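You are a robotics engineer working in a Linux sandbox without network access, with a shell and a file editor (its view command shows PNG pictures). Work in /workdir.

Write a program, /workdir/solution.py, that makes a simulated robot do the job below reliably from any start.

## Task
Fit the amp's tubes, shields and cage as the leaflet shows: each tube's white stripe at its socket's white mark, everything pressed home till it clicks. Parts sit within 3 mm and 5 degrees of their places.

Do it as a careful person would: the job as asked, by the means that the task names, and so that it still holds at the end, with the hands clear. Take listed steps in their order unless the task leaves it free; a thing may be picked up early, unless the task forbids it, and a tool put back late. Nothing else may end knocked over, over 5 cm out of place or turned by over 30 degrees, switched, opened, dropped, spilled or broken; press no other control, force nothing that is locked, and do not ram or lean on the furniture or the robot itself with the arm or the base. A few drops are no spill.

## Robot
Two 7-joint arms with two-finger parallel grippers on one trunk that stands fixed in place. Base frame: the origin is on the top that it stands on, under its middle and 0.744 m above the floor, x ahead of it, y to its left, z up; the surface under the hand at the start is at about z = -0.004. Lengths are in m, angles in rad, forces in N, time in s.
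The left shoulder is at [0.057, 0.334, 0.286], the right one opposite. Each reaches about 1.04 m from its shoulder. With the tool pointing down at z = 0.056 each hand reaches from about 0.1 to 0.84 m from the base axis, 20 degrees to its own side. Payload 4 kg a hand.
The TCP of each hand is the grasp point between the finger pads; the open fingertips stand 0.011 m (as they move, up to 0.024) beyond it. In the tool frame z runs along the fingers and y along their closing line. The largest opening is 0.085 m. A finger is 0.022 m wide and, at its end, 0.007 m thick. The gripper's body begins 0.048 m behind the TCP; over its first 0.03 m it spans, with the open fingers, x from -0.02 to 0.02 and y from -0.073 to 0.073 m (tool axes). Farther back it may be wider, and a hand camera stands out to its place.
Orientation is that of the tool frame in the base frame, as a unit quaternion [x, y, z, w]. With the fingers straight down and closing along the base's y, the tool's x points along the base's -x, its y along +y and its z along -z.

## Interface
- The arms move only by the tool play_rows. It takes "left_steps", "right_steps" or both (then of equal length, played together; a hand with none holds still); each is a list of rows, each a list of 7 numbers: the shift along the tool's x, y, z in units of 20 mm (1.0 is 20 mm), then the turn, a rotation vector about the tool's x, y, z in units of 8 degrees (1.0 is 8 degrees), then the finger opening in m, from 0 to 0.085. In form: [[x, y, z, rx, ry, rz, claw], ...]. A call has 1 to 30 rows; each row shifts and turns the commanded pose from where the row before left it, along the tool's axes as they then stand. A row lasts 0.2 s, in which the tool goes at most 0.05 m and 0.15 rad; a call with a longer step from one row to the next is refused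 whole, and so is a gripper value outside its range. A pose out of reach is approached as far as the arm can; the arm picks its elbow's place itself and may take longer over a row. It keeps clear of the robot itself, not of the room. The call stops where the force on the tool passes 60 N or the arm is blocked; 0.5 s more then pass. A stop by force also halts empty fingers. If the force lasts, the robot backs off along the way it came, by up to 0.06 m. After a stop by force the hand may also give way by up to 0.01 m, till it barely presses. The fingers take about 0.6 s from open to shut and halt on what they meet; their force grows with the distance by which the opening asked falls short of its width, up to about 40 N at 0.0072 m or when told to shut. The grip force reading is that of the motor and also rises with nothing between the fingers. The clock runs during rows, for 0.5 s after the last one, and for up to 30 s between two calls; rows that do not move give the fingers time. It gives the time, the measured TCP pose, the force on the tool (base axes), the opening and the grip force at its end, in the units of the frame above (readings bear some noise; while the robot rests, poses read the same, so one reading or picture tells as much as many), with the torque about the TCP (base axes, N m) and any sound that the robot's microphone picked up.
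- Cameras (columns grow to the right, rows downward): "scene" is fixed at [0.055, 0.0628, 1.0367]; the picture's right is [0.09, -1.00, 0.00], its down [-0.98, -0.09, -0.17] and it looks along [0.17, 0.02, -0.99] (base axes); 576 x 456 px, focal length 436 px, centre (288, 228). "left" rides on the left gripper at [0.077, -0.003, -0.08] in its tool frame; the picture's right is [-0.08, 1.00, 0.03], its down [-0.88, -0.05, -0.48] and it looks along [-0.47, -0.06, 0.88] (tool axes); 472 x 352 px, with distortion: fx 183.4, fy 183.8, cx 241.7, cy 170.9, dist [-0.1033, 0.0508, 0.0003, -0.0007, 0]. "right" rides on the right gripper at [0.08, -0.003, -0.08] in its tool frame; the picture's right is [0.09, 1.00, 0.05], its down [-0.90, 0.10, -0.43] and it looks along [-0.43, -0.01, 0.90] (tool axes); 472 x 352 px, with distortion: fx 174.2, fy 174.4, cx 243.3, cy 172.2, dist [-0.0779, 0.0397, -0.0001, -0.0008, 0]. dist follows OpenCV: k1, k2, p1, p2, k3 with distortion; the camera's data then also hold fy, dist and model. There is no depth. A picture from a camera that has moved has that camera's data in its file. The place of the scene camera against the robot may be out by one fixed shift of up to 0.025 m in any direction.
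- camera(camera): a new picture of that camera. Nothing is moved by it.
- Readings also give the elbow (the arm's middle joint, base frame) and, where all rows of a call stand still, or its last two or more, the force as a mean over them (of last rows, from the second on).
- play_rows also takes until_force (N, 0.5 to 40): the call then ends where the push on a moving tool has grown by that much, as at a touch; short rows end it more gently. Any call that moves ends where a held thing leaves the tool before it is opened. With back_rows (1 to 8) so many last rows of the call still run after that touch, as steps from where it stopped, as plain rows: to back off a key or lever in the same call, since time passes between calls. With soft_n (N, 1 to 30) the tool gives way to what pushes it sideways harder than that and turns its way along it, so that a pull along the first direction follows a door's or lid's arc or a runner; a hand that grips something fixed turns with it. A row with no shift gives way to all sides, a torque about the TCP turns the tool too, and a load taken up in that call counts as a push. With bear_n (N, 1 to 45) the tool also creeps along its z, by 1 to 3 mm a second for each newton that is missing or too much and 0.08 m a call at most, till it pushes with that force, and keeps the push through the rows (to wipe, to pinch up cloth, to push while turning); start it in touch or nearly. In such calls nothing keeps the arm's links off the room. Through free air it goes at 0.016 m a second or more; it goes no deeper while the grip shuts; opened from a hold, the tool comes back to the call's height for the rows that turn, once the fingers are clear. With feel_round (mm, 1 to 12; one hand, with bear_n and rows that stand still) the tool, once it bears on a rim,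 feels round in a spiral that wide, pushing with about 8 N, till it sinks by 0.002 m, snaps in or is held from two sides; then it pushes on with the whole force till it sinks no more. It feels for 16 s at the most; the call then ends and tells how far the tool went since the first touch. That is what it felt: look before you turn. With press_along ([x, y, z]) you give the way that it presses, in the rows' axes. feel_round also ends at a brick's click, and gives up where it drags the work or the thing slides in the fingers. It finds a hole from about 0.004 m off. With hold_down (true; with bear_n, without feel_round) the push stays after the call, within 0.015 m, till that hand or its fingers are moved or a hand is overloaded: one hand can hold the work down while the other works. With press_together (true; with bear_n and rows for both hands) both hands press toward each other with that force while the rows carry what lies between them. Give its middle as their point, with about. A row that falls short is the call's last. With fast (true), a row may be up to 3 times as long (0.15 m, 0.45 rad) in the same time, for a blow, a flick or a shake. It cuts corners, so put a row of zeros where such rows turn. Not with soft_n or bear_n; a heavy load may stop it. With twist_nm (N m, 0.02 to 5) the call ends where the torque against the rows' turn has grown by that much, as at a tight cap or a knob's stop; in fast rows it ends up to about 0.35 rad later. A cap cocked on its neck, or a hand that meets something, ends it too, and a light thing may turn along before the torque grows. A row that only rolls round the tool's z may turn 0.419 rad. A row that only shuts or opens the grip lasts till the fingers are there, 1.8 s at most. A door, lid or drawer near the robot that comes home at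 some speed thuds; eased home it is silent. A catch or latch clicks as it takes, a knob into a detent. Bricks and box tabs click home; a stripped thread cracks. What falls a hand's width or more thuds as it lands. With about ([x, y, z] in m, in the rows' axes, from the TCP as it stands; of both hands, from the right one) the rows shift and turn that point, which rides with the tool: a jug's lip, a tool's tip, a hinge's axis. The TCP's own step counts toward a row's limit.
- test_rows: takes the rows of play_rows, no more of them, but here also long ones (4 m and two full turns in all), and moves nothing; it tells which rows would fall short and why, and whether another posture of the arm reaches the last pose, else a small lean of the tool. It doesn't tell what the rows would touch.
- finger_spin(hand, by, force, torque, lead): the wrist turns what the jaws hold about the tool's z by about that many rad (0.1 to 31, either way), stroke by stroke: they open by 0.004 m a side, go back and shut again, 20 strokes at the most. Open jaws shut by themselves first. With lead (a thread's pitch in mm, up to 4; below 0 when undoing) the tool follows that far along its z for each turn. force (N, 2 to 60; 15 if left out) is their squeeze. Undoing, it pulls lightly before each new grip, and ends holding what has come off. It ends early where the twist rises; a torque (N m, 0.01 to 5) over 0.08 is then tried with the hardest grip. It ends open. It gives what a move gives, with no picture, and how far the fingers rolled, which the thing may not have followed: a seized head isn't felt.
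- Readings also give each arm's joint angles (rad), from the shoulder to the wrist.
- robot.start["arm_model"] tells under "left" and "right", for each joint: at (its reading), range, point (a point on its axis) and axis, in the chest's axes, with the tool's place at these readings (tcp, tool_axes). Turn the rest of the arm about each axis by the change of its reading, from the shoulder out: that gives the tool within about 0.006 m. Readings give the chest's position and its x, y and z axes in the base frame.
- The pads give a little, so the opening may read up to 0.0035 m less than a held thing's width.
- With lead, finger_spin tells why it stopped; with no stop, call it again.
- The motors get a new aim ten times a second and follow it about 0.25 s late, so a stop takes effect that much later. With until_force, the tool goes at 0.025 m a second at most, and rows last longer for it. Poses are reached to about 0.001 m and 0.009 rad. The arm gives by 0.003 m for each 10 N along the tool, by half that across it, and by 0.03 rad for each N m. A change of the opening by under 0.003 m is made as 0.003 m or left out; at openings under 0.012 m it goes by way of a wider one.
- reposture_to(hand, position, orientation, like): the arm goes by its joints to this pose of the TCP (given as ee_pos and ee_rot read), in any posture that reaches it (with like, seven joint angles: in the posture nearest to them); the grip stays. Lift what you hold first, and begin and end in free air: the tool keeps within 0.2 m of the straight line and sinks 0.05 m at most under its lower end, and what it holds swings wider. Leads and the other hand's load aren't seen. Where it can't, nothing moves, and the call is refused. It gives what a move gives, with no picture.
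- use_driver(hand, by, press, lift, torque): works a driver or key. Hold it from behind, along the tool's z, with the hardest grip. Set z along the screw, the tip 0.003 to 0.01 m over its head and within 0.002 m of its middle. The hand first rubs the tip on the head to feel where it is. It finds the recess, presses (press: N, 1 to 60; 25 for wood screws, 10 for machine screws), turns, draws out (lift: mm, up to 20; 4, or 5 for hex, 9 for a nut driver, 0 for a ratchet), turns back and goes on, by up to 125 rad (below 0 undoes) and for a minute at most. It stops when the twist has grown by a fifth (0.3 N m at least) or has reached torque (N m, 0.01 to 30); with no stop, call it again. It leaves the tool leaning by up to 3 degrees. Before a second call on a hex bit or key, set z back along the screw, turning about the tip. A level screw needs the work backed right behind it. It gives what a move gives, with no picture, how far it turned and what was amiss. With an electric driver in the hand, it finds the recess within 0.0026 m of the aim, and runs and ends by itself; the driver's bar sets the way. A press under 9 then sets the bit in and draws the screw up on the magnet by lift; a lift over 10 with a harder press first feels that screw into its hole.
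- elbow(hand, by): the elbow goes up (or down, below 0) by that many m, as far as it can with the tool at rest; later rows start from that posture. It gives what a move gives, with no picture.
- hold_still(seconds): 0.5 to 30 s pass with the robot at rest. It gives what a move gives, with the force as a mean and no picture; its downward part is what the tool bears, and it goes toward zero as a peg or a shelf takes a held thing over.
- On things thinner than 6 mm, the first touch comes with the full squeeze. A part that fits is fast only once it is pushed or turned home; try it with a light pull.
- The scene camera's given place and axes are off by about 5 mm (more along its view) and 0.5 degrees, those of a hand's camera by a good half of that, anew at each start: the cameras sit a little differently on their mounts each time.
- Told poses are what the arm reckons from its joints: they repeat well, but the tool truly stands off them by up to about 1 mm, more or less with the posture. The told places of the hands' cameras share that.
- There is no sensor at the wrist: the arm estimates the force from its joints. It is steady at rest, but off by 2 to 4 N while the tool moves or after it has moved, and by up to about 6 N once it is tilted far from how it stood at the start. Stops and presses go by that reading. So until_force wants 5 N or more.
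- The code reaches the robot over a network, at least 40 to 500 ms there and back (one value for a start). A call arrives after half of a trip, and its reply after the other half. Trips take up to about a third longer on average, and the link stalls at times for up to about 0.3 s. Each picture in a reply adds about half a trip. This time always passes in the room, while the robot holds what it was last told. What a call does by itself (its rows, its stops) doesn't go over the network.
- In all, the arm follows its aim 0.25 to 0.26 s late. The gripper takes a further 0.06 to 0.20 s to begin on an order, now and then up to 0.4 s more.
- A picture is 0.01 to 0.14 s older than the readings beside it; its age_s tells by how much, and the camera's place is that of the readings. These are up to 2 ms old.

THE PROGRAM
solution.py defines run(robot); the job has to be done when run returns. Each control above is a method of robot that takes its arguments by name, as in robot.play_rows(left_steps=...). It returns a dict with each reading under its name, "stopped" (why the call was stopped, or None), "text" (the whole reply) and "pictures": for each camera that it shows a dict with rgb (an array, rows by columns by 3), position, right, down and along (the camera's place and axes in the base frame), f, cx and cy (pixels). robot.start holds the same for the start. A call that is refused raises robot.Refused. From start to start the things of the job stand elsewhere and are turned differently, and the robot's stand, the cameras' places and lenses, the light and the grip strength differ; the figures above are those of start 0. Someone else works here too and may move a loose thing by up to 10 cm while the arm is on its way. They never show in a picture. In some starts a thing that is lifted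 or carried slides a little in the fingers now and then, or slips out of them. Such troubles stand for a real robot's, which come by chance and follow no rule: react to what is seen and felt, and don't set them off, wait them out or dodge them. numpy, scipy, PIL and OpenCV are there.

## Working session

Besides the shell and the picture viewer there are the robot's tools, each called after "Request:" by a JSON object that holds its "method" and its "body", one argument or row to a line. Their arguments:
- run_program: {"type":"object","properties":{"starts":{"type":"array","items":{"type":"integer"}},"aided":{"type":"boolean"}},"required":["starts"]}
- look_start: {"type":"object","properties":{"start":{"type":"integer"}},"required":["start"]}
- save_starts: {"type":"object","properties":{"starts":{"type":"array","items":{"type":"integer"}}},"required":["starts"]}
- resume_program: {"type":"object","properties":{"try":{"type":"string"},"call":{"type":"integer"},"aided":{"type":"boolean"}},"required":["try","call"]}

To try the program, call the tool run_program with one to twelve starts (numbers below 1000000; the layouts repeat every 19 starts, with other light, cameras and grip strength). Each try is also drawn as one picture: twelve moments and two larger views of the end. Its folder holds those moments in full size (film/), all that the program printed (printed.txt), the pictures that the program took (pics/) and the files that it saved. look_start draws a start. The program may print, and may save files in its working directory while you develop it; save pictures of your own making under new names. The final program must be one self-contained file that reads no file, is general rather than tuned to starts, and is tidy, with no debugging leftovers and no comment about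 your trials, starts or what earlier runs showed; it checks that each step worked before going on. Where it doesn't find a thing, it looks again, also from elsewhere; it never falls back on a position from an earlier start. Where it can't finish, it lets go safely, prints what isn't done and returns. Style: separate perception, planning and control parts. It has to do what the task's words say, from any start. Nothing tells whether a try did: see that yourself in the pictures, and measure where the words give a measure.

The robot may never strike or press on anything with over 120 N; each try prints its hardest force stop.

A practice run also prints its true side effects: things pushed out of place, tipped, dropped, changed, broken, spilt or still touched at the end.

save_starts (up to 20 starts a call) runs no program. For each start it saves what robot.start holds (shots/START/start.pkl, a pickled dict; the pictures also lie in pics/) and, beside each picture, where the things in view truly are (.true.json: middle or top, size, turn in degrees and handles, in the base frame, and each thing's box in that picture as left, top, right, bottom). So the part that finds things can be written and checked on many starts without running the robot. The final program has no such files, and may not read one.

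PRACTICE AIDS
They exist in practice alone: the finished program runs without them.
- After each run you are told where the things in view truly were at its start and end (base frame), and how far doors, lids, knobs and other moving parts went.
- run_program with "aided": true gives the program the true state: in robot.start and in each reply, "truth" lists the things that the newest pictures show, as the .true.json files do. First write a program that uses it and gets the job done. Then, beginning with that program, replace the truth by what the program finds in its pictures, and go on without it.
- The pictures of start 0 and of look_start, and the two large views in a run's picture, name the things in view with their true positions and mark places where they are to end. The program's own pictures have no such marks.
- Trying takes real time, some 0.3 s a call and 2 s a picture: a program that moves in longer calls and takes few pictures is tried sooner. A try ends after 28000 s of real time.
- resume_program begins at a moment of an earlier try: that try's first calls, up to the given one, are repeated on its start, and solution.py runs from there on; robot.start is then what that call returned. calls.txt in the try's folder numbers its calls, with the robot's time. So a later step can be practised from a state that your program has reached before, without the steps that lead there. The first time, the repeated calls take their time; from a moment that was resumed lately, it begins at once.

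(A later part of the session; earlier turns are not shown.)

```bash
cd /workdir; cat src/q_shove.py src/n_world.py
```

```text
# ======================================================================================
# Planning: making room to grasp a part
# ======================================================================================

HOLDER_LEEWAY = (0.038, np.radians(21))
STAGES = np.linspace(0, 1, 9)


@dataclass
class Shove:
    """A slide of a part, or else of the holder, over the bench.

    By one of the holds a hand is to "grip" the thing, to "press" on it or to "push" its side.
    """
    part: Part
    means: str
    holds: list
    motions: np.ndarray
    cost: float
    grasp: Grasp = None


def straddling_holds(part):
    """Fingertips that bear on a lying round part from above, one on each flank."""
    down = axes_from(part.axis, -EZ)[:, 0]
    for height, roll, pitch in grid((0.016, 0.026, 0.038, 0.05, 0.06), 0.2 * np.arange(-3, 4), 0.3 * np.arange(-3, 4)):
        across = turn(part.axis * roll) @ down
        tips = part.point(EZ * height) - across * (0.75 * part.radius + 0.011 * abs(np.sin(pitch)))
        forward, opening = np.cos(pitch) * across + np.sin(pitch) * part.axis, 1.3 * part.radius
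        for tool in jaws_at(tips, forward, np.cross(across, part.axis), opening):
            yield Grasp(tool, opening, opening, 3 * abs(roll) + 2 * abs(pitch) + 20 * abs(height - 0.038))


def pressing_holds(cage):
    """Spread fingertips that bear on the flat cage from above."""
    for angle, pitch in grid(angles_to(180, 30), (0, 0.35, -0.35)):
        tips, closing = cage.middle + EZ * (cage.radius + 0.011 * abs(np.sin(pitch))), heading(angle)
        for tool in jaws_at(tips, turn(closing * pitch) @ -EZ, closing, 0.08):
            yield Grasp(tool, 0.08, 0.08, abs(pitch))


def pushing_holds(cage, ahead):
    """Spread fingers behind the flat cage."""
    closing, depth = np.cross(EZ, ahead), np.abs(ahead @ cage.frame[:3, :3]) @ cage.solid().half
    for pitch in (0, 0.3, 0.6):
        forward = np.sin(pitch) * ahead - np.cos(pitch) * EZ
        for tool in jaws_at(cage.middle - (depth + 0.018) * ahead, forward, closing, 0.07):
            yield Grasp(tool, 0.07, 0.07, abs(pitch - 0.2))


def gripping_holds(part):
    """Shallow grips on the upper end of a part that stands on end, or of the cage on its narrow side."""
    width, is_round = 2 * part.radius, part.kind is not CAGE
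    for closing in heading(angles_to(180, 20)) if is_round else [part.frame[:3, 0]]:
        for aside, pitch, depth in grid([0] if is_round else (0, 0.04, -0.04), np.linspace(-1, 1, 7), (0.012, 0.006)):
            forward = turn(closing * pitch) @ -EZ
            tips = part.middle + aside * np.cross(EZ, closing) + (part.half_height - depth) * EZ + 0.008 * forward
            for tool in jaws_at(tips, forward, closing, width):
                yield Grasp(tool, width + 0.014, width, 15 * abs(aside) + abs(pitch) + 50 * (0.012 - depth))


def holder_grasps(holder, scale):
    width = 2 * scale * HOLDER[1, 1]
    for along, pitch in grid(np.linspace(-0.1, 0.1, 11), (0, 0.3, -0.3, 0.55, -0.55)):
        for tool in jaws_at(scale * np.array([along, 0, 0.013]), turn(EY * pitch) @ -EZ, EY, width):
            yield Grasp(holder @ tool, width + 0.016, width, 6 * abs(along) + abs(pitch))


def straight_ways(lengths, degrees, along):
    """Ways in stages (x, y, angle) to all sides, each with a steady turn."""
    ways = grid(lengths, np.arctan2(along[1], along[0]) + angles_to(360, 22.5), np.radians(degrees))
    ends = np.unique((ways[:, :1] * heading(ways[:, 1]) + ways[:, 2:] * EZ).round(6), axis=0)
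    return ends[ends.any(1), None] * STAGES[:, None]


def curved_ways(ahead):
    """Ways in stages that start out in one direction and turn as they bend."""
    lengths, bends = grid(np.arange(0.02, 0.2, 0.02), (1e-4, 3.5, -3.5, 7, -7)).T[..., None, None]
    angles = lengths * bends * STAGES[:, None]
    return (np.sin(angles) * ahead + (1 - np.cos(angles)) * np.cross(EZ, ahead)) / bends + angles * EZ


def free_slides(balls, centre, ways, solids):
    """Those of the ways about a centre that run the balls into nothing: the motions of each, and its cost."""
    if not len(ways):
        return []
    motions = np.tile(np.eye(4), ways.shape[:2] + (1, 1))
    motions[..., :3, :3] = turn(ways.reshape(-1, 3) * EZ).reshape(ways.shape + (3,))
    motions[..., :3, 3] = ways * [1, 1, 0] + centre - motions[..., :3, :3] @ centre
    placed = place_balls(motions, balls)
    free = np.ones(len(ways), bool)
    for solid in solids:
        gaps = gap_to_solids(placed, [solid], 0.01).reshape(ways.shape[:2])
        free &= gaps.min(1) >= min(gaps[0, 0] - 0.0005, 0.006)
    ends = ways[free, -1]
    return zip(motions[free, 1:], 0.8 + 20 * np.hypot(*ends.T[:2]) + np.abs(ends[:, 2]))


def rim_balls(solid):
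    """Small balls along a box's edges."""
    points = carry(solid.frame, np.vstack([box_outline(sign * np.ones(3), -solid.half, solid.half, 0.04)
                                           for sign in (1, -1)]).reshape(-1, 3))
    return np.unique(np.column_stack([points, np.full(len(points), 0.001)]).round(5), axis=0)


def part_shoves(part, stances, solids):
    """The shoves that a part has room for. Fingertips may skid on the flat cage, so that is rather pushed."""
    degrees = range(-120, 121, 30) if part.kind is CAGE else range(-60, 61, 30) if part.is_lying else [0]
    ways = straight_ways((0, 0.015, 0.03, 0.05, 0.08, 0.12, 0.17), degrees, part.frame[:3, 2 * part.is_lying])
    if part.kind is CAGE and abs(part.frame[2, 0]) > 0.7:
        sides = heading(np.arctan2(part.axis[1], part.axis[0]) + angles_to(360, 90))
        options = [("push", list(pushing_holds(part, ahead)), curved_ways(ahead), 0.8) for ahead in sides]
        options += [("press", list(pressing_holds(part)), ways, 3.5)]
    elif part.kind is not CAGE and part.is_lying:
        options = [("press", list(straddling_holds(part)), ways, 0.8)]
    else:
        options = [("grip", list(gripping_holds(part)), ways, 0.8)]
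    balls = rim_balls(part.solid()) if part.kind is CAGE else part_balls(part) - [0, 0, 0, 0.002]
    for means, holds, ways, trouble in options:
        x, y, _ = (part.middle + ways[:, -1]).T
        in_reach = (x > min(0.12, part.middle[0] - 0.001)) & (np.abs(y) < max(0.42, abs(part.middle[1]) + 0.001))
        if plan_grasp(holds, stances, solids):
            for motions, cost in free_slides(balls, part.middle, ways[in_reach], solids):
                yield Shove(part, means, holds, motions, cost + trouble)


def holder_shoves(bench, part, so_far):
    if bench.holder is None or bench.holder_solids()[0].distance(part.middle) > 0.1:
        return
    ways = straight_ways((0, 0.018, 0.036), range(-20, 21, 10), bench.holder[:3, 0])
    total = ways[:, -1] + so_far
    ways = ways[(np.hypot(*total.T[:2]) < HOLDER_LEEWAY[0]) & (np.abs(total[:, 2]) < HOLDER_LEEWAY[1])]
    rest = replace(bench, holder=None, loose=[part for part in bench.loose if not bench.in_holder(part)])
    outline = block(bench.holder, *bench.amp.scale * (HOLDER_PAD + [(0, 0, 0.008), (0, 0, 0.012)]))
    holds = list(holder_grasps(bench.holder, bench.amp.scale))
    for motions, cost in free_slides(rim_balls(outline), bench.holder[:3, 3], ways, room(rest, 0) + rest.solids()):
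        yield Shove(None, "grip", holds, motions, cost)


def shoved(part, bench, shoves):
    """Where the shoves leave a part, and the solids round it. Only the first of them may be the holder's."""
    after = bench.with_holder_moved(shoves[0].motions[-1]) if shoves and shoves[0].part is None else bench
    part = after.loose[bench.loose.index(part)]
    solids = room(after, 0) + after.solids(part)
    if shoves and shoves[-1].part is not None:
        part = shoves[-1].part.moved(shoves[-1].motions[-1])
    return part, solids


def plan_shove(part, bench, stances, holder_shift):
    """The first step of the least sliding of the holder and of the part that makes it easy to grasp.

    The part is slid twice only where once won't do.
    """
    def is_feasible(shove):
        if shove.part is None:
            others = room(bench, 0) + replace(bench, holder=None).solids()
            shove.grasp = plan_grasp(shove.holds, stances, others, shove.motions, 0.002)
        else:
            shove.grasp = plan_grasp(shove.holds, stances, solids, shove.motions)
        return shove.grasp is not None

    easy = [grasp.moved(inverse(part.frame)) for grasp in grasps_of(part)
            if grasp.cost < 1.7 and grasp.opening > grasp.width + 0.015]
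    easy = list({tuple(grasp.tool[:3, :3].round(2).ravel()): grasp
                 for grasp in sorted(easy, key=lambda grasp: -grasp.cost)}.values())
    is_loose = part.is_lying or not (bench.in_holder(part) or bench.amp.is_under(part.middle))
    beginnings = [[]] + [[shove] for shove in holder_shoves(bench, part, holder_shift)]
    for slides in (1, 2):
        queue, spent = beginnings, []
        while queue and len(spent) < 2500:
            shoves = queue.pop(np.argmin([sum(shove.cost for shove in shoves) for shoves in queue]))
            moved, solids = shoved(part, bench, shoves)
            if sum(shove.part is not None for shove in shoves) == slides:
                spent.append(shoves)
            elif is_loose and not (shoves and part.kind is CAGE):
                queue += [shoves + [shove] for shove in part_shoves(moved, stances, solids)]
            then = shoves and plan_grasp([grasp.moved(moved.frame) for grasp in easy], stances, solids, least=0.0025)
            if then and then.cost < 2.9 and all(map(is_feasible, shoves)):
                DEBUG["shoves"] = shoves, len(spent)  # DEV
                return shoves[0]
        beginnings = spent[::len(spent) // 60 + 1]
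    return None
# ======================================================================================
# Planning: room to move
# ======================================================================================

NO_BALLS = np.empty((0, 4))
MAST = pose((-0.005, 0, 0.12), turn(EY * -0.245))
MAST_ZONE = block(MAST, (-0.11, -0.11, 0.2), (0.11, 0.11, 0.9), True)


def trunk_solids():
    """The mast between the robot's arms, and the plates that they stand on."""
    return [block(pose(), (-0.06, -0.056, -0.02), (0.052, 0.056, 0.1), True),
            *(block(pose((0.057, y, 0)), (-0.05, -0.05, -0.02), (0.05, 0.05, 0.017)) for y in (-0.334, 0.334)),
            block(pose(), (-0.12, -0.032, 0.09), (0.078, 0.032, 0.135)),
            block(MAST, (-0.028, -0.028, 0), (0.028, 0.028, 0.9), True)]


def unknown_room():
    """What to keep clear of before anything has been seen."""
    return trunk_solids() + [block(pose(), (-1, -2, -1), (2, 2, 0.15)), block(pose(), (0.45, -2, -1), (2, 2, 0.29)),
                             block(pose(), (0.64, -2, -1), (2, 2, 2))]


def room(bench, headroom):
    """The bench top with headroom over it, the wall behind the leaflet, and the unseen sides."""
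    page = bench.leaflet
    foot = pose(carry(page.frame, page.half * [-1, 0, -1]), axes_from(EZ, page.frame[:3, 0]))
    return [block(pose(), (-1, -2, -1), (2, 2, bench.amp.bench + headroom)), block(foot, (0.21, -2, -1), (2, 2, 2)),
            block(pose(), (0.4, 0.53, -1), (2, 2, 0.29)), block(pose(), (-1, 0.56, -1), (2, 2, 0.08)),
            block(pose(), (-1, -2, -1), (2, -0.58, 0.15))]


def fingertip(width):
    """How far the fingertips stand beyond the TCP at an opening."""
    return np.sqrt(0.0575 ** 2 - (width / 2 - 0.0057) ** 2) - 0.033


def hand_balls(width, camera):
    """Balls (x, y, z, radius) in the tool frame that fill out a hand with its camera."""
    tip, half = fingertip(width), width / 2
    swing = 0.695 - np.arcsin((half - 0.0057) / 0.0575)
    crank = np.array([0.0306 + 0.0317 * np.cos(swing - 0.12), -0.0835 + 0.0317 * np.sin(swing - 0.12)])
    side = [(x, half + radius - 0.0005, tip - back, radius) for back, radius in ((0.0035, 0.0042), (0.01, 0.0052))
            for x in (radius - 0.0117, 0, 0.0117 - radius)]
    side += [(x, half + 0.007, tip - 0.019, 0.007) for x in (-0.005, 0.005)]
    side += [(x, half + 0.009, tip - 0.031, 0.009) for x in (-0.004, 0.004)]
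    side += [(0, half + 0.017, tip - 0.043, 0.011)]
    for y, z in np.linspace([half + 0.0075, tip - 0.0445], [0.0132, -0.0775], 4)[:3]:
        side += [(x, y, z, 0.0075) for x in (-0.013, 0.013)]
    for y, z in np.linspace([half + 0.0255, tip - 0.051], crank, 3):
        side += [(x, y, z, 0.01) for x in (-0.006, 0.006)]
    side += [(x, 0.021, -0.086, 0.023) for x in (-0.009, 0.009)]
    side += [(0.052, 0.028, -0.158, 0.024), (-0.04, 0.008, -0.1, 0.022)]
    side = np.array(side)
    middle = [(0, 0, -0.115, 0.043), (0, 0, -0.155, 0.046), (0.052, 0, -0.158, 0.024),
              (*(camera + [0.006, 0, -0.014]), 0.026)]
    return np.vstack([side, side * [1, -1, 1, 1], middle])


def place_balls(frames, balls):
    """The balls as they stand at each of the poses."""
    frames = frames.reshape(-1, 4, 4)
    centres = balls[:, :3] @ frames[:, :3, :3].transpose(0, 2, 1) + frames[:, None, :3, 3]
    return np.concatenate([centres, np.broadcast_to(balls[:, 3:], centres.shape[:2] + (1,))], -1)


def link_balls(points):
    """Balls along the upper arm, the forearm and the wrist, from the joints' points."""
    balls = []
    for start, end, shares, radius in ((1, 3, np.linspace(0, 1, 8), 0.062),
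                                       (3, 5, np.linspace(0.17, 1, 6), 0.054),
                                       (5, 6, (0.33, 0.66), 0.046)):
        for share in shares:
            centre = points[:, start] + share * (points[:, end] - points[:, start])
            balls.append(np.column_stack([centre, np.full(len(centre), radius)]))
    return np.stack(balls, 1)


def gap_to_solids(balls, solids, horizon=0.06):
    """For each set of balls its least distance to the solids, up to the horizon."""
    gaps = np.full(len(balls), horizon)
    low, high = balls[..., :3].min(0), balls[..., :3].max(0)
    spread = np.linalg.norm(high - low, axis=1) / 2 + balls[0, :, 3]
    for solid in solids:
        near = solid.distance((low + high) / 2) - spread < horizon
        if near.any():
            gaps = np.minimum(gaps, (solid.distance(balls[:, near, :3]) - balls[:, near, 3]).min(1))
    return gaps


def gap_to_balls(balls, others):
    """For each set of balls its least distance to other balls."""
    squares = ((balls[..., :3] ** 2).sum(-1)[..., None] + (others[..., :3] ** 2).sum(-1)[..., None, :]
               - 2 * balls[..., :3] @ np.swapaxes(others[..., :3], -1, -2))
    return (np.sqrt(np.maximum(squares, 0)) - balls[..., 3:] - others[..., None, :, 3]).min((1, 2))


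def in_plain_sight(target, offsets, solids):
    """Those camera offsets from which no solid hides any of a part at the target."""
    shares = np.linspace(0.25, 1, 10)
    cones = np.array([np.column_stack([target + np.outer(shares, offset), 0.05 * (1 - shares)]) for offset in offsets])
    return np.array(offsets)[gap_to_solids(cones, solids) > 0]


@dataclass
class Stance:
    """How an arm stands: its posture, its opening and the balls of its load in the tool frame.

    The trail holds the postures by which it came, the latest first.
    """
    arm: Arm
    camera: np.ndarray
    posture: np.ndarray
    width: float
    load: np.ndarray = field(default_factory=NO_BALLS.copy)
    trail: tuple = ()
    attempt: int = 0

    def hand(self):
        return np.vstack([hand_balls(self.width, self.camera[:3, 3]), self.load])

    def balls(self):
        points, _, tools = self.arm.forward(self.posture)
        return np.vstack([link_balls(points)[0], place_balls(tools, self.hand())[0]])

    def sweep_to(self, tool):
        """The balls of the arm on a short way to a tool pose."""
        postures = np.linspace(self.posture, self.arm.settle(self.posture, tool)[0][0], 4)
        return np.vstack([replace(self, posture=posture).balls() for posture in postures])

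    def column(self, margin=0.0):
        radius = 0.052 + margin
        return block(pose(self.arm.shoulder), (-radius, -radius, -0.4), (radius, radius, 0), True)


class Mover:
    """Plans for one arm among the solids, while the other arm stands still."""

    MARGIN = 0.015
    WEIGHTS = np.array([1.0, 1.2, 0.8, 1.0, 0.6, 0.6, 0.25])

    def __init__(self, stance, partner, solids, partner_balls=None):
        self.stance, self.arm, self.solids = stance, stance.arm, solids
        self.columns = [stance.column(), partner.column(), MAST_ZONE]
        self.hand = stance.hand()
        self.others = partner.balls() if partner_balls is None else partner_balls

    def arm_gaps(self, postures):
        """Clearance of the links, of the hand from its own arm, and of the posture from awkward ones.

        Awkward are singular postures, and those in which the fingers point upward.
        """
        points, _, tools = self.arm.forward(postures)
        links, hand = link_balls(points), place_balls(tools, self.hand)
        gaps = [gap_to_solids(links[:, 1:], self.solids), gap_to_solids(links[:, 8:], self.columns),
                gap_to_solids(hand, self.columns), gap_to_balls(hand, links[:, :7]),
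                self.arm.leverage(postures), 0.25 * (0.11 - tools[:, 2, 2])]
        if len(self.others):
            gaps.append(gap_to_balls(links, self.others))
        return np.min(gaps, axis=0)

    def hand_gaps(self, tools):
        hand = place_balls(tools, self.hand)
        gaps = gap_to_solids(hand, self.solids + self.columns)
        return np.minimum(gaps, gap_to_balls(hand, self.others)) if len(self.others) else gaps

    def gaps(self, postures):
        return np.minimum(self.arm_gaps(postures), self.hand_gaps(self.arm.forward(postures)[2]))

    def effort(self, postures):
        """Joint travel from the present posture, with a surcharge on awkward postures."""
        travel = np.linalg.norm((postures - self.stance.posture) * self.WEIGHTS, axis=1)
        twisted = np.maximum(np.abs(postures[:, [0, 2, 4]]) - [1.6, 2.0, 1.9], 0).sum(1)
        cramped = np.maximum(0.25 - self.arm.slack(postures), 0)
        return travel + 1.5 * twisted + 4 * cramped + 0.5 * np.maximum(np.abs(postures[:, 1]) - 1.1, 0)

    def options(self, tool, margin=MARGIN):
        """Clear postures for a tool pose and their efforts, the best first."""
        postures = self.arm.postures(tool)
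        if not len(postures):
            return postures, np.empty(0)
        gaps = self.arm_gaps(postures)
        efforts = self.effort(postures) + 20 * np.maximum(0.045 - gaps, 0)
        order = [i for i in np.argsort(efforts) if gaps[i] > margin]
        return postures[order], efforts[order]

    def follow(self, posture, tools, margin=0.008):
        """The posture after straight moves through the tool poses; None if the arm can't follow."""
        trail = []
        for tool in tools:
            for step in interpolate(self.arm.forward(posture)[2][0], tool, 0.03, 0.3):
                (posture,), (reached,) = self.arm.settle(posture, step, 3)
                if not reached or self.arm.slack(posture) < 0.05:
                    return None
                trail.append(posture)
        return posture if self.arm_gaps(np.array(trail)).min() > margin else None

    def _between(self, a, b):
        return np.linspace(a, b, int(np.abs((b - a) * self.WEIGHTS).sum() / 0.05) + 3)

    def route(self, goal):
        """Postures that lead to the goal by straight joint moves; None if none are found."""
        start = self.stance.posture
        ends = np.array([start, goal])
        end_gaps = self.gaps(ends) - 0.001

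        def is_clear(a, b):
            postures = self._between(a, b)
            away = np.linalg.norm((postures[:, None] - ends) * self.WEIGHTS, axis=-1)
            needed = np.minimum(0.022, (end_gaps + 0.03 * away).min(1))
            return all((self.gaps(postures[i::3]) > needed[i::3]).all() for i in range(3))

        path = [start, goal] if is_clear(start, goal) else self._search(goal, is_clear)
        if path is None:
            return None
        path = self._shorten(path, is_clear)
        return [posture for a, b in zip(path, path[1:]) for posture in self._legs(a, b)]

    def _search(self, goal, is_clear):
        """Grows a tree of clear moves from each end until the two meet; in need also from the way back."""
        way_back, random = [self.stance.posture, *self.stance.trail], np.random.default_rng(self.stance.attempt)
        trees = [[way_back[:1]], [[goal]]]
        for attempt in range(500):
            if attempt == 60:
                clear = list(takewhile(lambda leg: is_clear(*leg), zip(way_back, way_back[1:])))
                trees[0] += [way_back[:count + 2] for count in range(len(clear))]
            grown, facing = trees[attempt % 2], trees[1 - attempt % 2]
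            branch = grown[random.integers(len(grown)) if attempt > 12 else 0]
            if attempt < 6 or attempt % 3 == 0:
                shift = random.normal(0, 0.01 * min(attempt, 7), 3) + EZ * (0.06 + 0.04 * (attempt // 2 % 3))
                tool = pose(shift) @ self.arm.forward(branch[-1])[2][0]
                new = self.arm.settle(branch[-1], tool)[0][0]
            else:
                pull = random.uniform(0, 0.7, 7) * (facing[0][0] - branch[-1])
                new = branch[-1] + pull + random.normal(0, 0.25, 7)
            new = np.clip(new, self.arm.low + 0.1, self.arm.high - 0.1)
            if new[3] < 0.4 or min(abs(new[1]), abs(new[5])) < 0.15 or not is_clear(branch[-1], new):
                continue
            grown.append(branch + [new])
            for twig in sorted(facing, key=lambda b: np.linalg.norm((b[-1] - new) * self.WEIGHTS))[:3]:
                if is_clear(new, twig[-1]):
                    path = grown[-1] + twig[::-1]
                    return path[::-1] if attempt % 2 else path
        return None

    @staticmethod
    def _shorten(path, is_clear):
        kept = [0]
        while kept[-1] < len(path) - 1:
            here = kept[-1]
            kept.append(next(i for i in range(len(path) - 1, here, -1)
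                             if i == here + 1 or is_clear(path[here], path[i])))
        return [path[i] for i in kept]

    def _legs(self, a, b):
        """Splits a joint move until the tool keeps near the straight line on each leg."""
        trace = self.arm.forward(np.linspace(a, b, 13))[2][:, :3, 3]
        bulge = np.linalg.norm(trace - np.linspace(trace[0], trace[-1], 13), axis=1).max()
        if bulge < 0.12 and trace[:, 2].min() > min(trace[0, 2], trace[-1, 2]) - 0.03:
            return [b]
        return self._legs(a, (a + b) / 2) + self._legs((a + b) / 2, b)

    def way_out(self):
        """The short shift of the tool that gains the most room."""
        shifts = 0.04 * unit(grid((-1, 0, 1), (-1, 0, 1), (0.5, 2)))
        tool = self.arm.forward(self.stance.posture)[2][0]
        postures, reached = self.arm.settle(np.tile(self.stance.posture, (len(shifts), 1)),
                                            np.array([pose(shift) @ tool for shift in shifts]))
        return shifts[np.argmax(self.gaps(postures) + reached + 0.1 * shifts[:, 2])]

    def viewpoints(self, target, offsets, rolls):
        """Tool poses and postures that put the camera at one of the offsets from the target.

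        Earlier offsets are preferred. The target shows in the half that the fingers leave free.
        """
        sight = self.stance.camera @ pose(axes=turn(EX * 0.2))
        found = []
        for rank, offset in enumerate(offsets):
            eye = pose(target + offset, axes_from(-np.asarray(offset), EY))
            tools = np.array([eye @ spin(roll) @ inverse(sight) for roll in np.radians(rolls)])
            for tool in tools[self.hand_gaps(tools) > self.MARGIN]:
                postures, efforts = self.options(tool)
                if len(postures):
                    found.append((efforts[0] + 0.6 * rank, tool, postures[0]))
            if len(found) > 2 and min(f[0] for f in found) < 0.6 * rank + 1.6:
                break
        return [(tool, posture) for _, tool, posture in sorted(found, key=lambda f: f[0])]
```

```bash
cd /workdir; cat dev/x117.py; echo ------; cat dev/x113.py; echo ------; cat dev/x113b.py; echo -----; cat dev/t_axial.py; echo ----; cat dev/t_axial2.py; echo; echo ----; cat dev/t_re.py; cat dev/util.py
```

```text
exec(open('/workdir/dev/t_re.py').read())
B,V=rebuild('047_start117'); s=B.amp.scale
def shown(a,b):
    vs=V(a,b); T=vs[0].tools['right']; best=None
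    for sg in (1,-1):
        out=[]
        for v,ang in zip(vs[1:],angles_to(360,40)):
            v=copy(v); v.tools=dict(v.tools,right=T@spin(sg*ang)); v.blockers=np.vstack([v.blockers,place_balls(v.tools['right'],hand_balls(0.027,np.array([.08,0,-.08])))[0]]); out.append(v)
        yield out
p=Part(PREAMP,s,pose()); g=next(top_grasps(p,[0])); held=p.moved(inverse(g.tool)); print('meant',held.frame[:3,3])
ims=[]; D=[]
for a,b in ((260,282),(288,310),(343,363)):
  res=[]
  for raw in shown(a,b):
    vs=[v.seen_from('right') for v in raw]; f=find_held(held,vs); print(a,len(vs),'found',f.frame[:3,3],f.axis,round(f.score,3),DEBUG['held'],round(likeness(f,vs),2))
    r=[fit_held(held.moved(pose(EZ*o)),[v.seen_from('right') for v in raw]) for o in (-.016,-.008,0,.008,.016,.024)]
    print('   ',[(round(1000*x.frame[2,3]),round(float(x.score),2),round(likeness(x,vs),2)) for x in r]); res.append((max(x.score for x in r),raw,vs,f))
  _,raw,vs,f=max(res,key=lambda r:r[0]); D.append(raw)
# offer
vs=V(241,249); T=vs[2].tools['left']
for v in vs:
    v.tools['left']=T; v.blockers=np.vstack([v.blockers,place_balls(T,hand_balls(0.03,np.array([.08,0,-.08])))[0]]) if v.camera=='right' else place_balls(T,hand_balls(0.03,np.array([.08,0,-.08])))[0]
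ex=V(215,225); gt=V(228,229)[0].tools['left']@pose(EZ*.07); part=max((refine(resting(PREAMP,B.amp,carry(gt,PADS+EX*.015)*[1,1,0],axes_from(sg*gt[:3,0]*[1,1,0],EZ)),ex,[]) for sg in (1,-1)),key=lambda p:p.score); print(part.middle,part.axis,part.score)
gt=V(228,229)[0].tools['left']@pose(EZ*.07); h=part.moved(inverse(gt)); print('as grasped',h.frame[:3,3],h.axis); h0=h
for sub in (vs[:3],vs[:2]+vs[3:]):
    w=[v.seen_from('left') for v in sub]; h=find_held(h,w); print('offer',h.frame[:3,3],h.axis,h.score,DEBUG['held'],likeness(h,w)); ims+=[drawpart(x,h) for x in w[:3]]
pickle.dump((held,D,h0,vs),open('/workdir/dev/x117.pkl','wb'))
save('a',tile(ims,6))
------
exec(open('/workdir/dev/t_re.py').read())
B,V=rebuild('044_start113'); seat(B,5)
v=V(1119,1178); B.locate_holder(v); B.survey(v,True)
print([(p.kind.name,round(p.score,2),p.middle) for p in B.loose])
p=[p for p in B.loose if p.kind is SHIELD][0]; f=refine(p,V(1178,1192),B.screens(p)); p.frame=f.frame; B.refit_near(p,V(1178,1192))
print(f.score,f.middle,f.axis,B.amp.scale, f.radius,f.length)
for c in B.clutter: print(c.frame[:3,3],c.half,c.is_round)
pickle.dump(B,open('/workdir/dev/bench_113.pkl','wb'))
save('b',schem(B))
------
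exec(open('/workdir/dev/t_pick.py').read().split('def one(n)')[0])
j=mk(113); sc=j.scout; B=sc.bench; P={h:parked(j,h) for h in HANDS}
for p in B.loose+B.seated: p.kind=[k for k in TUBES+(SHIELD,CAGE) if k.name==p.kind.name][0]
part=[p for p in B.loose if p.kind is SHIELD][0]; st={h:P[h] for h in hands_for(part.middle)}
solids=sc.solids(part,0); cam=P['left'].camera; cols=[s.column() for s in st.values()]
for flip in (0,1):
  if flip: part.frame=part.frame@pose(EZ*part.length,turn(EX*np.pi))
  print('axis',part.axis,'grasp',plan_grasp(grasps_of(part),st,solids), 'clear',len(clear_grasps(grasps_of(part),solids+cols,cam)))
  H=list(straddling_holds(part)); c=clear_grasps(H,solids+cols,cam); print('holds',len(c),[round(g.cost,1) for g in c[:8]])
  for h in HANDS:
    m=Mover(P[h],P[other(h)],solids,NO_BALLS); ok=[]
    for g in c[:150:3]:
        q=m.arm.postures(g.approach)
        ok.append((len(q),round(1000*m.arm_gaps(q).max()) if len(q) else None,round(1000*gap_to_solids(place_balls(g.tool,m.hand),m.columns)[0]),round(1000*gap_to_solids(place_balls(g.tool,hand_balls(g.opening,cam[:3,3])),m.columns)[0])))
    print(h,ok[:25])
  g=plan_grasp(H,st,solids); print('hold',g and (g.hand,g.cost))
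  S=list(part_shoves(part,st,solids)); print(len(S))
  t=time.time(); sh=plan_shove(part,B,st,np.zeros(3)); print(sh and [desc(s,B)[1] for s in DEBUG['shoves'][0]],sh and DEBUG['shoves'][1],time.time()-t)
-----
exec(open('/workdir/dev/util.py').read())
from multiprocessing import Pool
import time
cv2.setNumThreads(1)
def tint(p,V):
    if not p.kind.is_tube: return 0.
    return float(np.concatenate([[0.]]+[colour_match(p.kind,v.colours(near_side(p,v,p.kind.radius,*PLAIN_BASE))) for v in V]).mean())
def one(f):
    k=pickle.load(open(f,'rb')); name=f.split('/')[3]+'/'+f.split('/')[-1][:-4]
    p=k['found']; p=replace(p,kind=[x for x in TUBES+(SHIELD,CAGE) if x.name==p.kind.name][0])
    if p.score<.2: return None
    V=[v.seen_from(k['hand']) for v in k['views']]; t=time.time(); out=[]
    for o in (0,-.032,-.024,-.016,-.008,.008,.016,.024,.032):
        g=fit_held(p.moved(pose(o*p.axis)),[copy(v) for v in V]); out.append((1000*o,1000*(g.frame[:3,3]-p.frame[:3,3])@p.axis,g.score,tint(g,V)))
    return name,p.kind.name,len(V),is_top_hold(p),np.array(out),p.frame[2,3],time.time()-t
F=sorted(glob.glob('/workdir/runs/*/n/*_turned.pkl'))+sorted(glob.glob('/workdir/runs/0[234]*/n/*_offer.pkl'))[::3]
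with Pool(2) as P: R=[r for r in P.map(one,F,4) if r]
pickle.dump(R,open('/workdir/dev/axial.pkl','wb')); print(len(R),np.mean([r[-1] for r in R]))
----
import pickle,numpy as np,collections
np.set_printoptions(precision=2,suppress=True,linewidth=200)
R=pickle.load(open('/workdir/dev/axial.pkl','rb')); G=collections.defaultdict(list)
for name,kind,n,top,o,z,t in R:
    tag='inspect' if n>5 else 'lineup' if 'turned' in name else 'offer'
    f=o[np.abs(o[:,1])>4]; tr=o[np.abs(o[:,1])<=4]
    if len(f) and len(tr): G[tag,kind].append((o[0,2],o[0,3],f[:,2].max()-o[0,2],(f[:,2]+.15*f[:,3]).max()-o[0,2]-.15*o[0,3],(f[:,2]+.15*f[:,3]).max()-(tr[:,2]+.15*tr[:,3]).max(),f[:,2].max(),len(tr)))
for k,v in sorted(G.items()):
    v=np.array(v); P=lambda i,q:np.percentile(v[:,i],q)
    print(k,len(v),'score',P(0,[0,10,50]),'tint',P(1,[0,50]),'false',P(5,[50,100]),'false-true',P(2,[50,90,100]),'merit',P(3,[50,90,100]),'vs best',P(4,[50,90,100]),'basin',P(6,[0,50]))

----
exec(open('/workdir/dev/util.py').read())
def rebuild(run):
    n=num(run+'/'); body=Body(_R(n)); P=pic_of(run)
    def view(c):
        v=load(P[c]); v.mount=body.mounts[v.camera]; tool=v.told@inverse(body.cameras[v.camera]); v.tools={v.camera:tool}
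        v.blockers=place_balls(tool,hand_balls(OPEN,body.cameras[v.camera][:3,3]))[0]; return v
    cs=sorted(P); V=[view(c) for c in cs[:17]]
    amp=spot_amp(V[0]); amp=calibrate(V[5:17],amp,body.mounts)
    return Bench(amp,find_leaflet(V[:5],amp)),lambda a,b:[view(c) for c in cs if a<=c<b]
def seat(B,k):
    while len(B.seated)<k: B.seated.append(B.next_seat())
import os; os.environ["OMP_NUM_THREADS"]=os.environ["OPENBLAS_NUM_THREADS"]="1"
import sys, json, glob, pickle, os
for f in sorted(glob.glob('/workdir/src/*.py')):
    exec(compile(open(f).read(),f,'exec'),globals())
np.set_printoptions(precision=4,suppress=True,linewidth=170)
def load(p):
    d=json.load(open(p[:-4]+'.json')); d['rgb']=cv2.imread(p)[:,:,::-1]
    return View(d,p.split('_')[-1][:-4])
def tri(obs):
    A=np.zeros((3,3));b=np.zeros(3)
    for v,px in obs:
        r=v.rays([px])[0]; M=np.eye(3)-np.outer(r,r); A+=M; b+=M@v.eye
    return np.linalg.solve(A,b)
def save(n,im): cv2.imwrite(f'/workdir/v/{n}.png',np.clip(im,0,255).astype(np.uint8)[...,::-1] if im.ndim==3 else np.clip(im,0,255).astype(np.uint8))
def tile(ims,cols):
    ims=[np.dstack([i]*3) if i.ndim==2 else i for i in ims]
    h=max(i.shape[0] for i in ims); w=max(i.shape[1] for i in ims)
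    ims=[np.pad(i,((0,h-i.shape[0]),(0,w-i.shape[1]),(0,0))) for i in ims]
    while len(ims)%cols: ims.append(np.zeros_like(ims[0]))
    return np.vstack([np.hstack(ims[i:i+cols]) for i in range(0,len(ims),cols)])
DATA=sorted(glob.glob('/workdir/runs/009_*/views.pkl')+glob.glob('/workdir/runs/01[01]_*/views.pkl'),key=lambda p:int(p.split('start')[1].split('/')[0]))
def mkview(d):
    v=View.__new__(View); v.__dict__.update({k:x for k,x in d.items() if k in('camera','tools','blockers','rgb','told','mount','focal','centre','dist')}); v.drift=0; return v
def num(p): return int(p.split('start')[1].split('/')[0])
def data(p):
    if isinstance(p,int): p=[q for q in DATA if num(q)==p][0]
    T,out=pickle.load(open(p,'rb'))
    return T,[(t,mkview(d)) for t,d in out]
def label(im,t): im=np.ascontiguousarray(np.clip(im,0,255).astype(np.uint8)); cv2.putText(im,str(t),(2,12),0,.42,(255,255,0),1); return im
def cdata(n):
    T,vs=data(n); f,s,m=pickle.load(open('/workdir/dev/cal.pkl','rb'))[n]
    for t,v in vs: v.mount=m[v.camera]
    return T,vs,Amp(f,s)
NUMS=[num(p) for p in DATA]
KN={'preamp tube':PREAMP,'power tube':POWER,'rectifier tube':RECTIFIER,'tube shield':SHIELD,'tube cage':CAGE}
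def draw(v,pts,centre,r,size=300,col=(0,255,0)):
    px=v.project(np.asarray(centre,float)); k=size/2/r
    M=np.array([[k,0,size/2-px[0]*k],[0,k,size/2-px[1]*k]])
    im=cv2.warpAffine(np.clip(v.tone*110,0,255).astype(np.uint8),M,(size,size),flags=cv2.INTER_CUBIC)
    for q in v.project(np.reshape(pts,(-1,3))):
        x,y=np.rint(M@[*q,1]).astype(int)
        if 0<=x<size and 0<=y<size: im[y,x]=col
    return im
def drawpart(v,p,size=300,zoom=.75):
    return draw(v,carry(p.frame,part_outline(p,carry(inverse(p.frame),v.eye))),p.middle,v.focal[0]*p.length*zoom*(1.3 if p.kind is CAGE else 1)/np.linalg.norm(v.eye-p.middle),size)
WANT=[PREAMP,PREAMP,POWER,RECTIFIER,SHIELD,SHIELD,CAGE]
def true_leaflet(T):
    t=T['leaflet'][0]; k=t['size'][0]/.412; L=pose([*t['centre'][:2],t['foot_top_z'][0]])@spin(np.radians(t['yaw']+90))
    return block(L@pose([-.095*k,0,0],turn(EY*.524)),(-.002,-.208*k,0),(.16,.208*k,.305*k))
def drawplan(plan,parts,solids=(),k=1):
    im=cv2.resize(np.clip(plan.tone*110,0,255).astype(np.uint8)[::-1,::-1],None,fx=k,fy=k,interpolation=cv2.INTER_CUBIC)
    px=lambda p:tuple(np.rint((((plan.sheet[-1,-1]-p)/plan.STEP)[[1,0]]+.5)*k-.5).astype(int).tolist())
    for p in parts:
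        cv2.line(im,px(p.frame[:3,3]),px(p.frame[:3,3]+p.axis*p.length),(0,255,0)); cv2.circle(im,px(p.frame[:3,3]),2,(0,255,0))
        cv2.putText(im,f'{p.kind.name[:3]}{p.score*100:.0f}',px(p.middle),0,.35,(255,255,0))
    for s in solids:
        c=carry(s.frame,heading(np.arange(0,6.3,.3))*s.half[0]) if s.is_round else carry(s.frame,np.array([(1,1,0),(1,-1,0),(-1,-1,0),(-1,1,0)])*s.half)
        cv2.polylines(im,[np.array([px(q) for q in c])],True,(0,255,255))
    return im
import types
_m=types.ModuleType('sol'); _m.__dict__.update(globals()); sys.modules['sol']=_m
def N(run,i):
    return pickle.load(open(glob.glob(f'/workdir/runs/{run}/n/{i:03d}_*.pkl')[0],'rb'))
def notes(pat,tag):
    for p in sorted(glob.glob(f'/workdir/runs/{pat}/n/*_{tag}.pkl')):
        yield p.split('/')[3]+'/'+p.split('/')[-1][:3],pickle.load(open(p,'rb'))
class _R:
    def __init__(s,n): s.start=pickle.load(open(f'/workdir/shots/{n}/start.pkl','rb'))
def mkjob(n):
    j=Job(_R(n)); j.bench=pickle.load(open(f'/workdir/dev/bench_{n}.pkl','rb')); return j
def schem(b,extra=(),k=560,lines=()):
    im=np.full((int(.72*k),int(.95*k),3),40,np.uint8)
    px=lambda p:(int((.5-p[1])*k),int((.7-p[0])*k))
    def poly(s,col):
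        c=carry(s.frame,grid((-1,1),(-1,1),(-1,1))*s.half) if not(s.is_round and s.frame[2,2]>.9) else carry(s.frame,heading(np.arange(0,6.3,.3))*s.half[0])
        cv2.polylines(im,[cv2.convexHull(np.array([px(q) for q in c]))],True,col)
    for s in b.amp.solids()+[b.leaflet]+trunk_solids()[:3]+b.holder_solids()[:1]+b.clutter: poly(s,(150,150,150))
    for p,col in [(p,{PREAMP:(255,160,0),POWER:(0,200,255),RECTIFIER:(255,50,50)}.get(p.kind,(255,255,255))) for p in b.loose]+[(p,(0,255,0)) for p in extra]:
        poly(p.solid(),col); cv2.circle(im,px(p.frame[:3,3]),3,col,-1)
    for a,c in lines: cv2.arrowedLine(im,px(a),px(c),(255,0,255))
    return im
def pic_of(run):
    """call number -> picture path, for runs of the final"""
    n=lambda p:int(os.path.basename(p).split('_')[0])
    fs=[f for f in sorted(glob.glob(f'/workdir/runs/{run}/pics/*.png'),key=n) if n(f)>0]
    cs=[int(l.split()[0]) for l in open(f'/workdir/runs/{run}/calls.txt') if l.split()[3]=='camera']
    assert len(fs)==len(cs),(len(fs),len(cs))
    return dict(zip(cs,fs))
```

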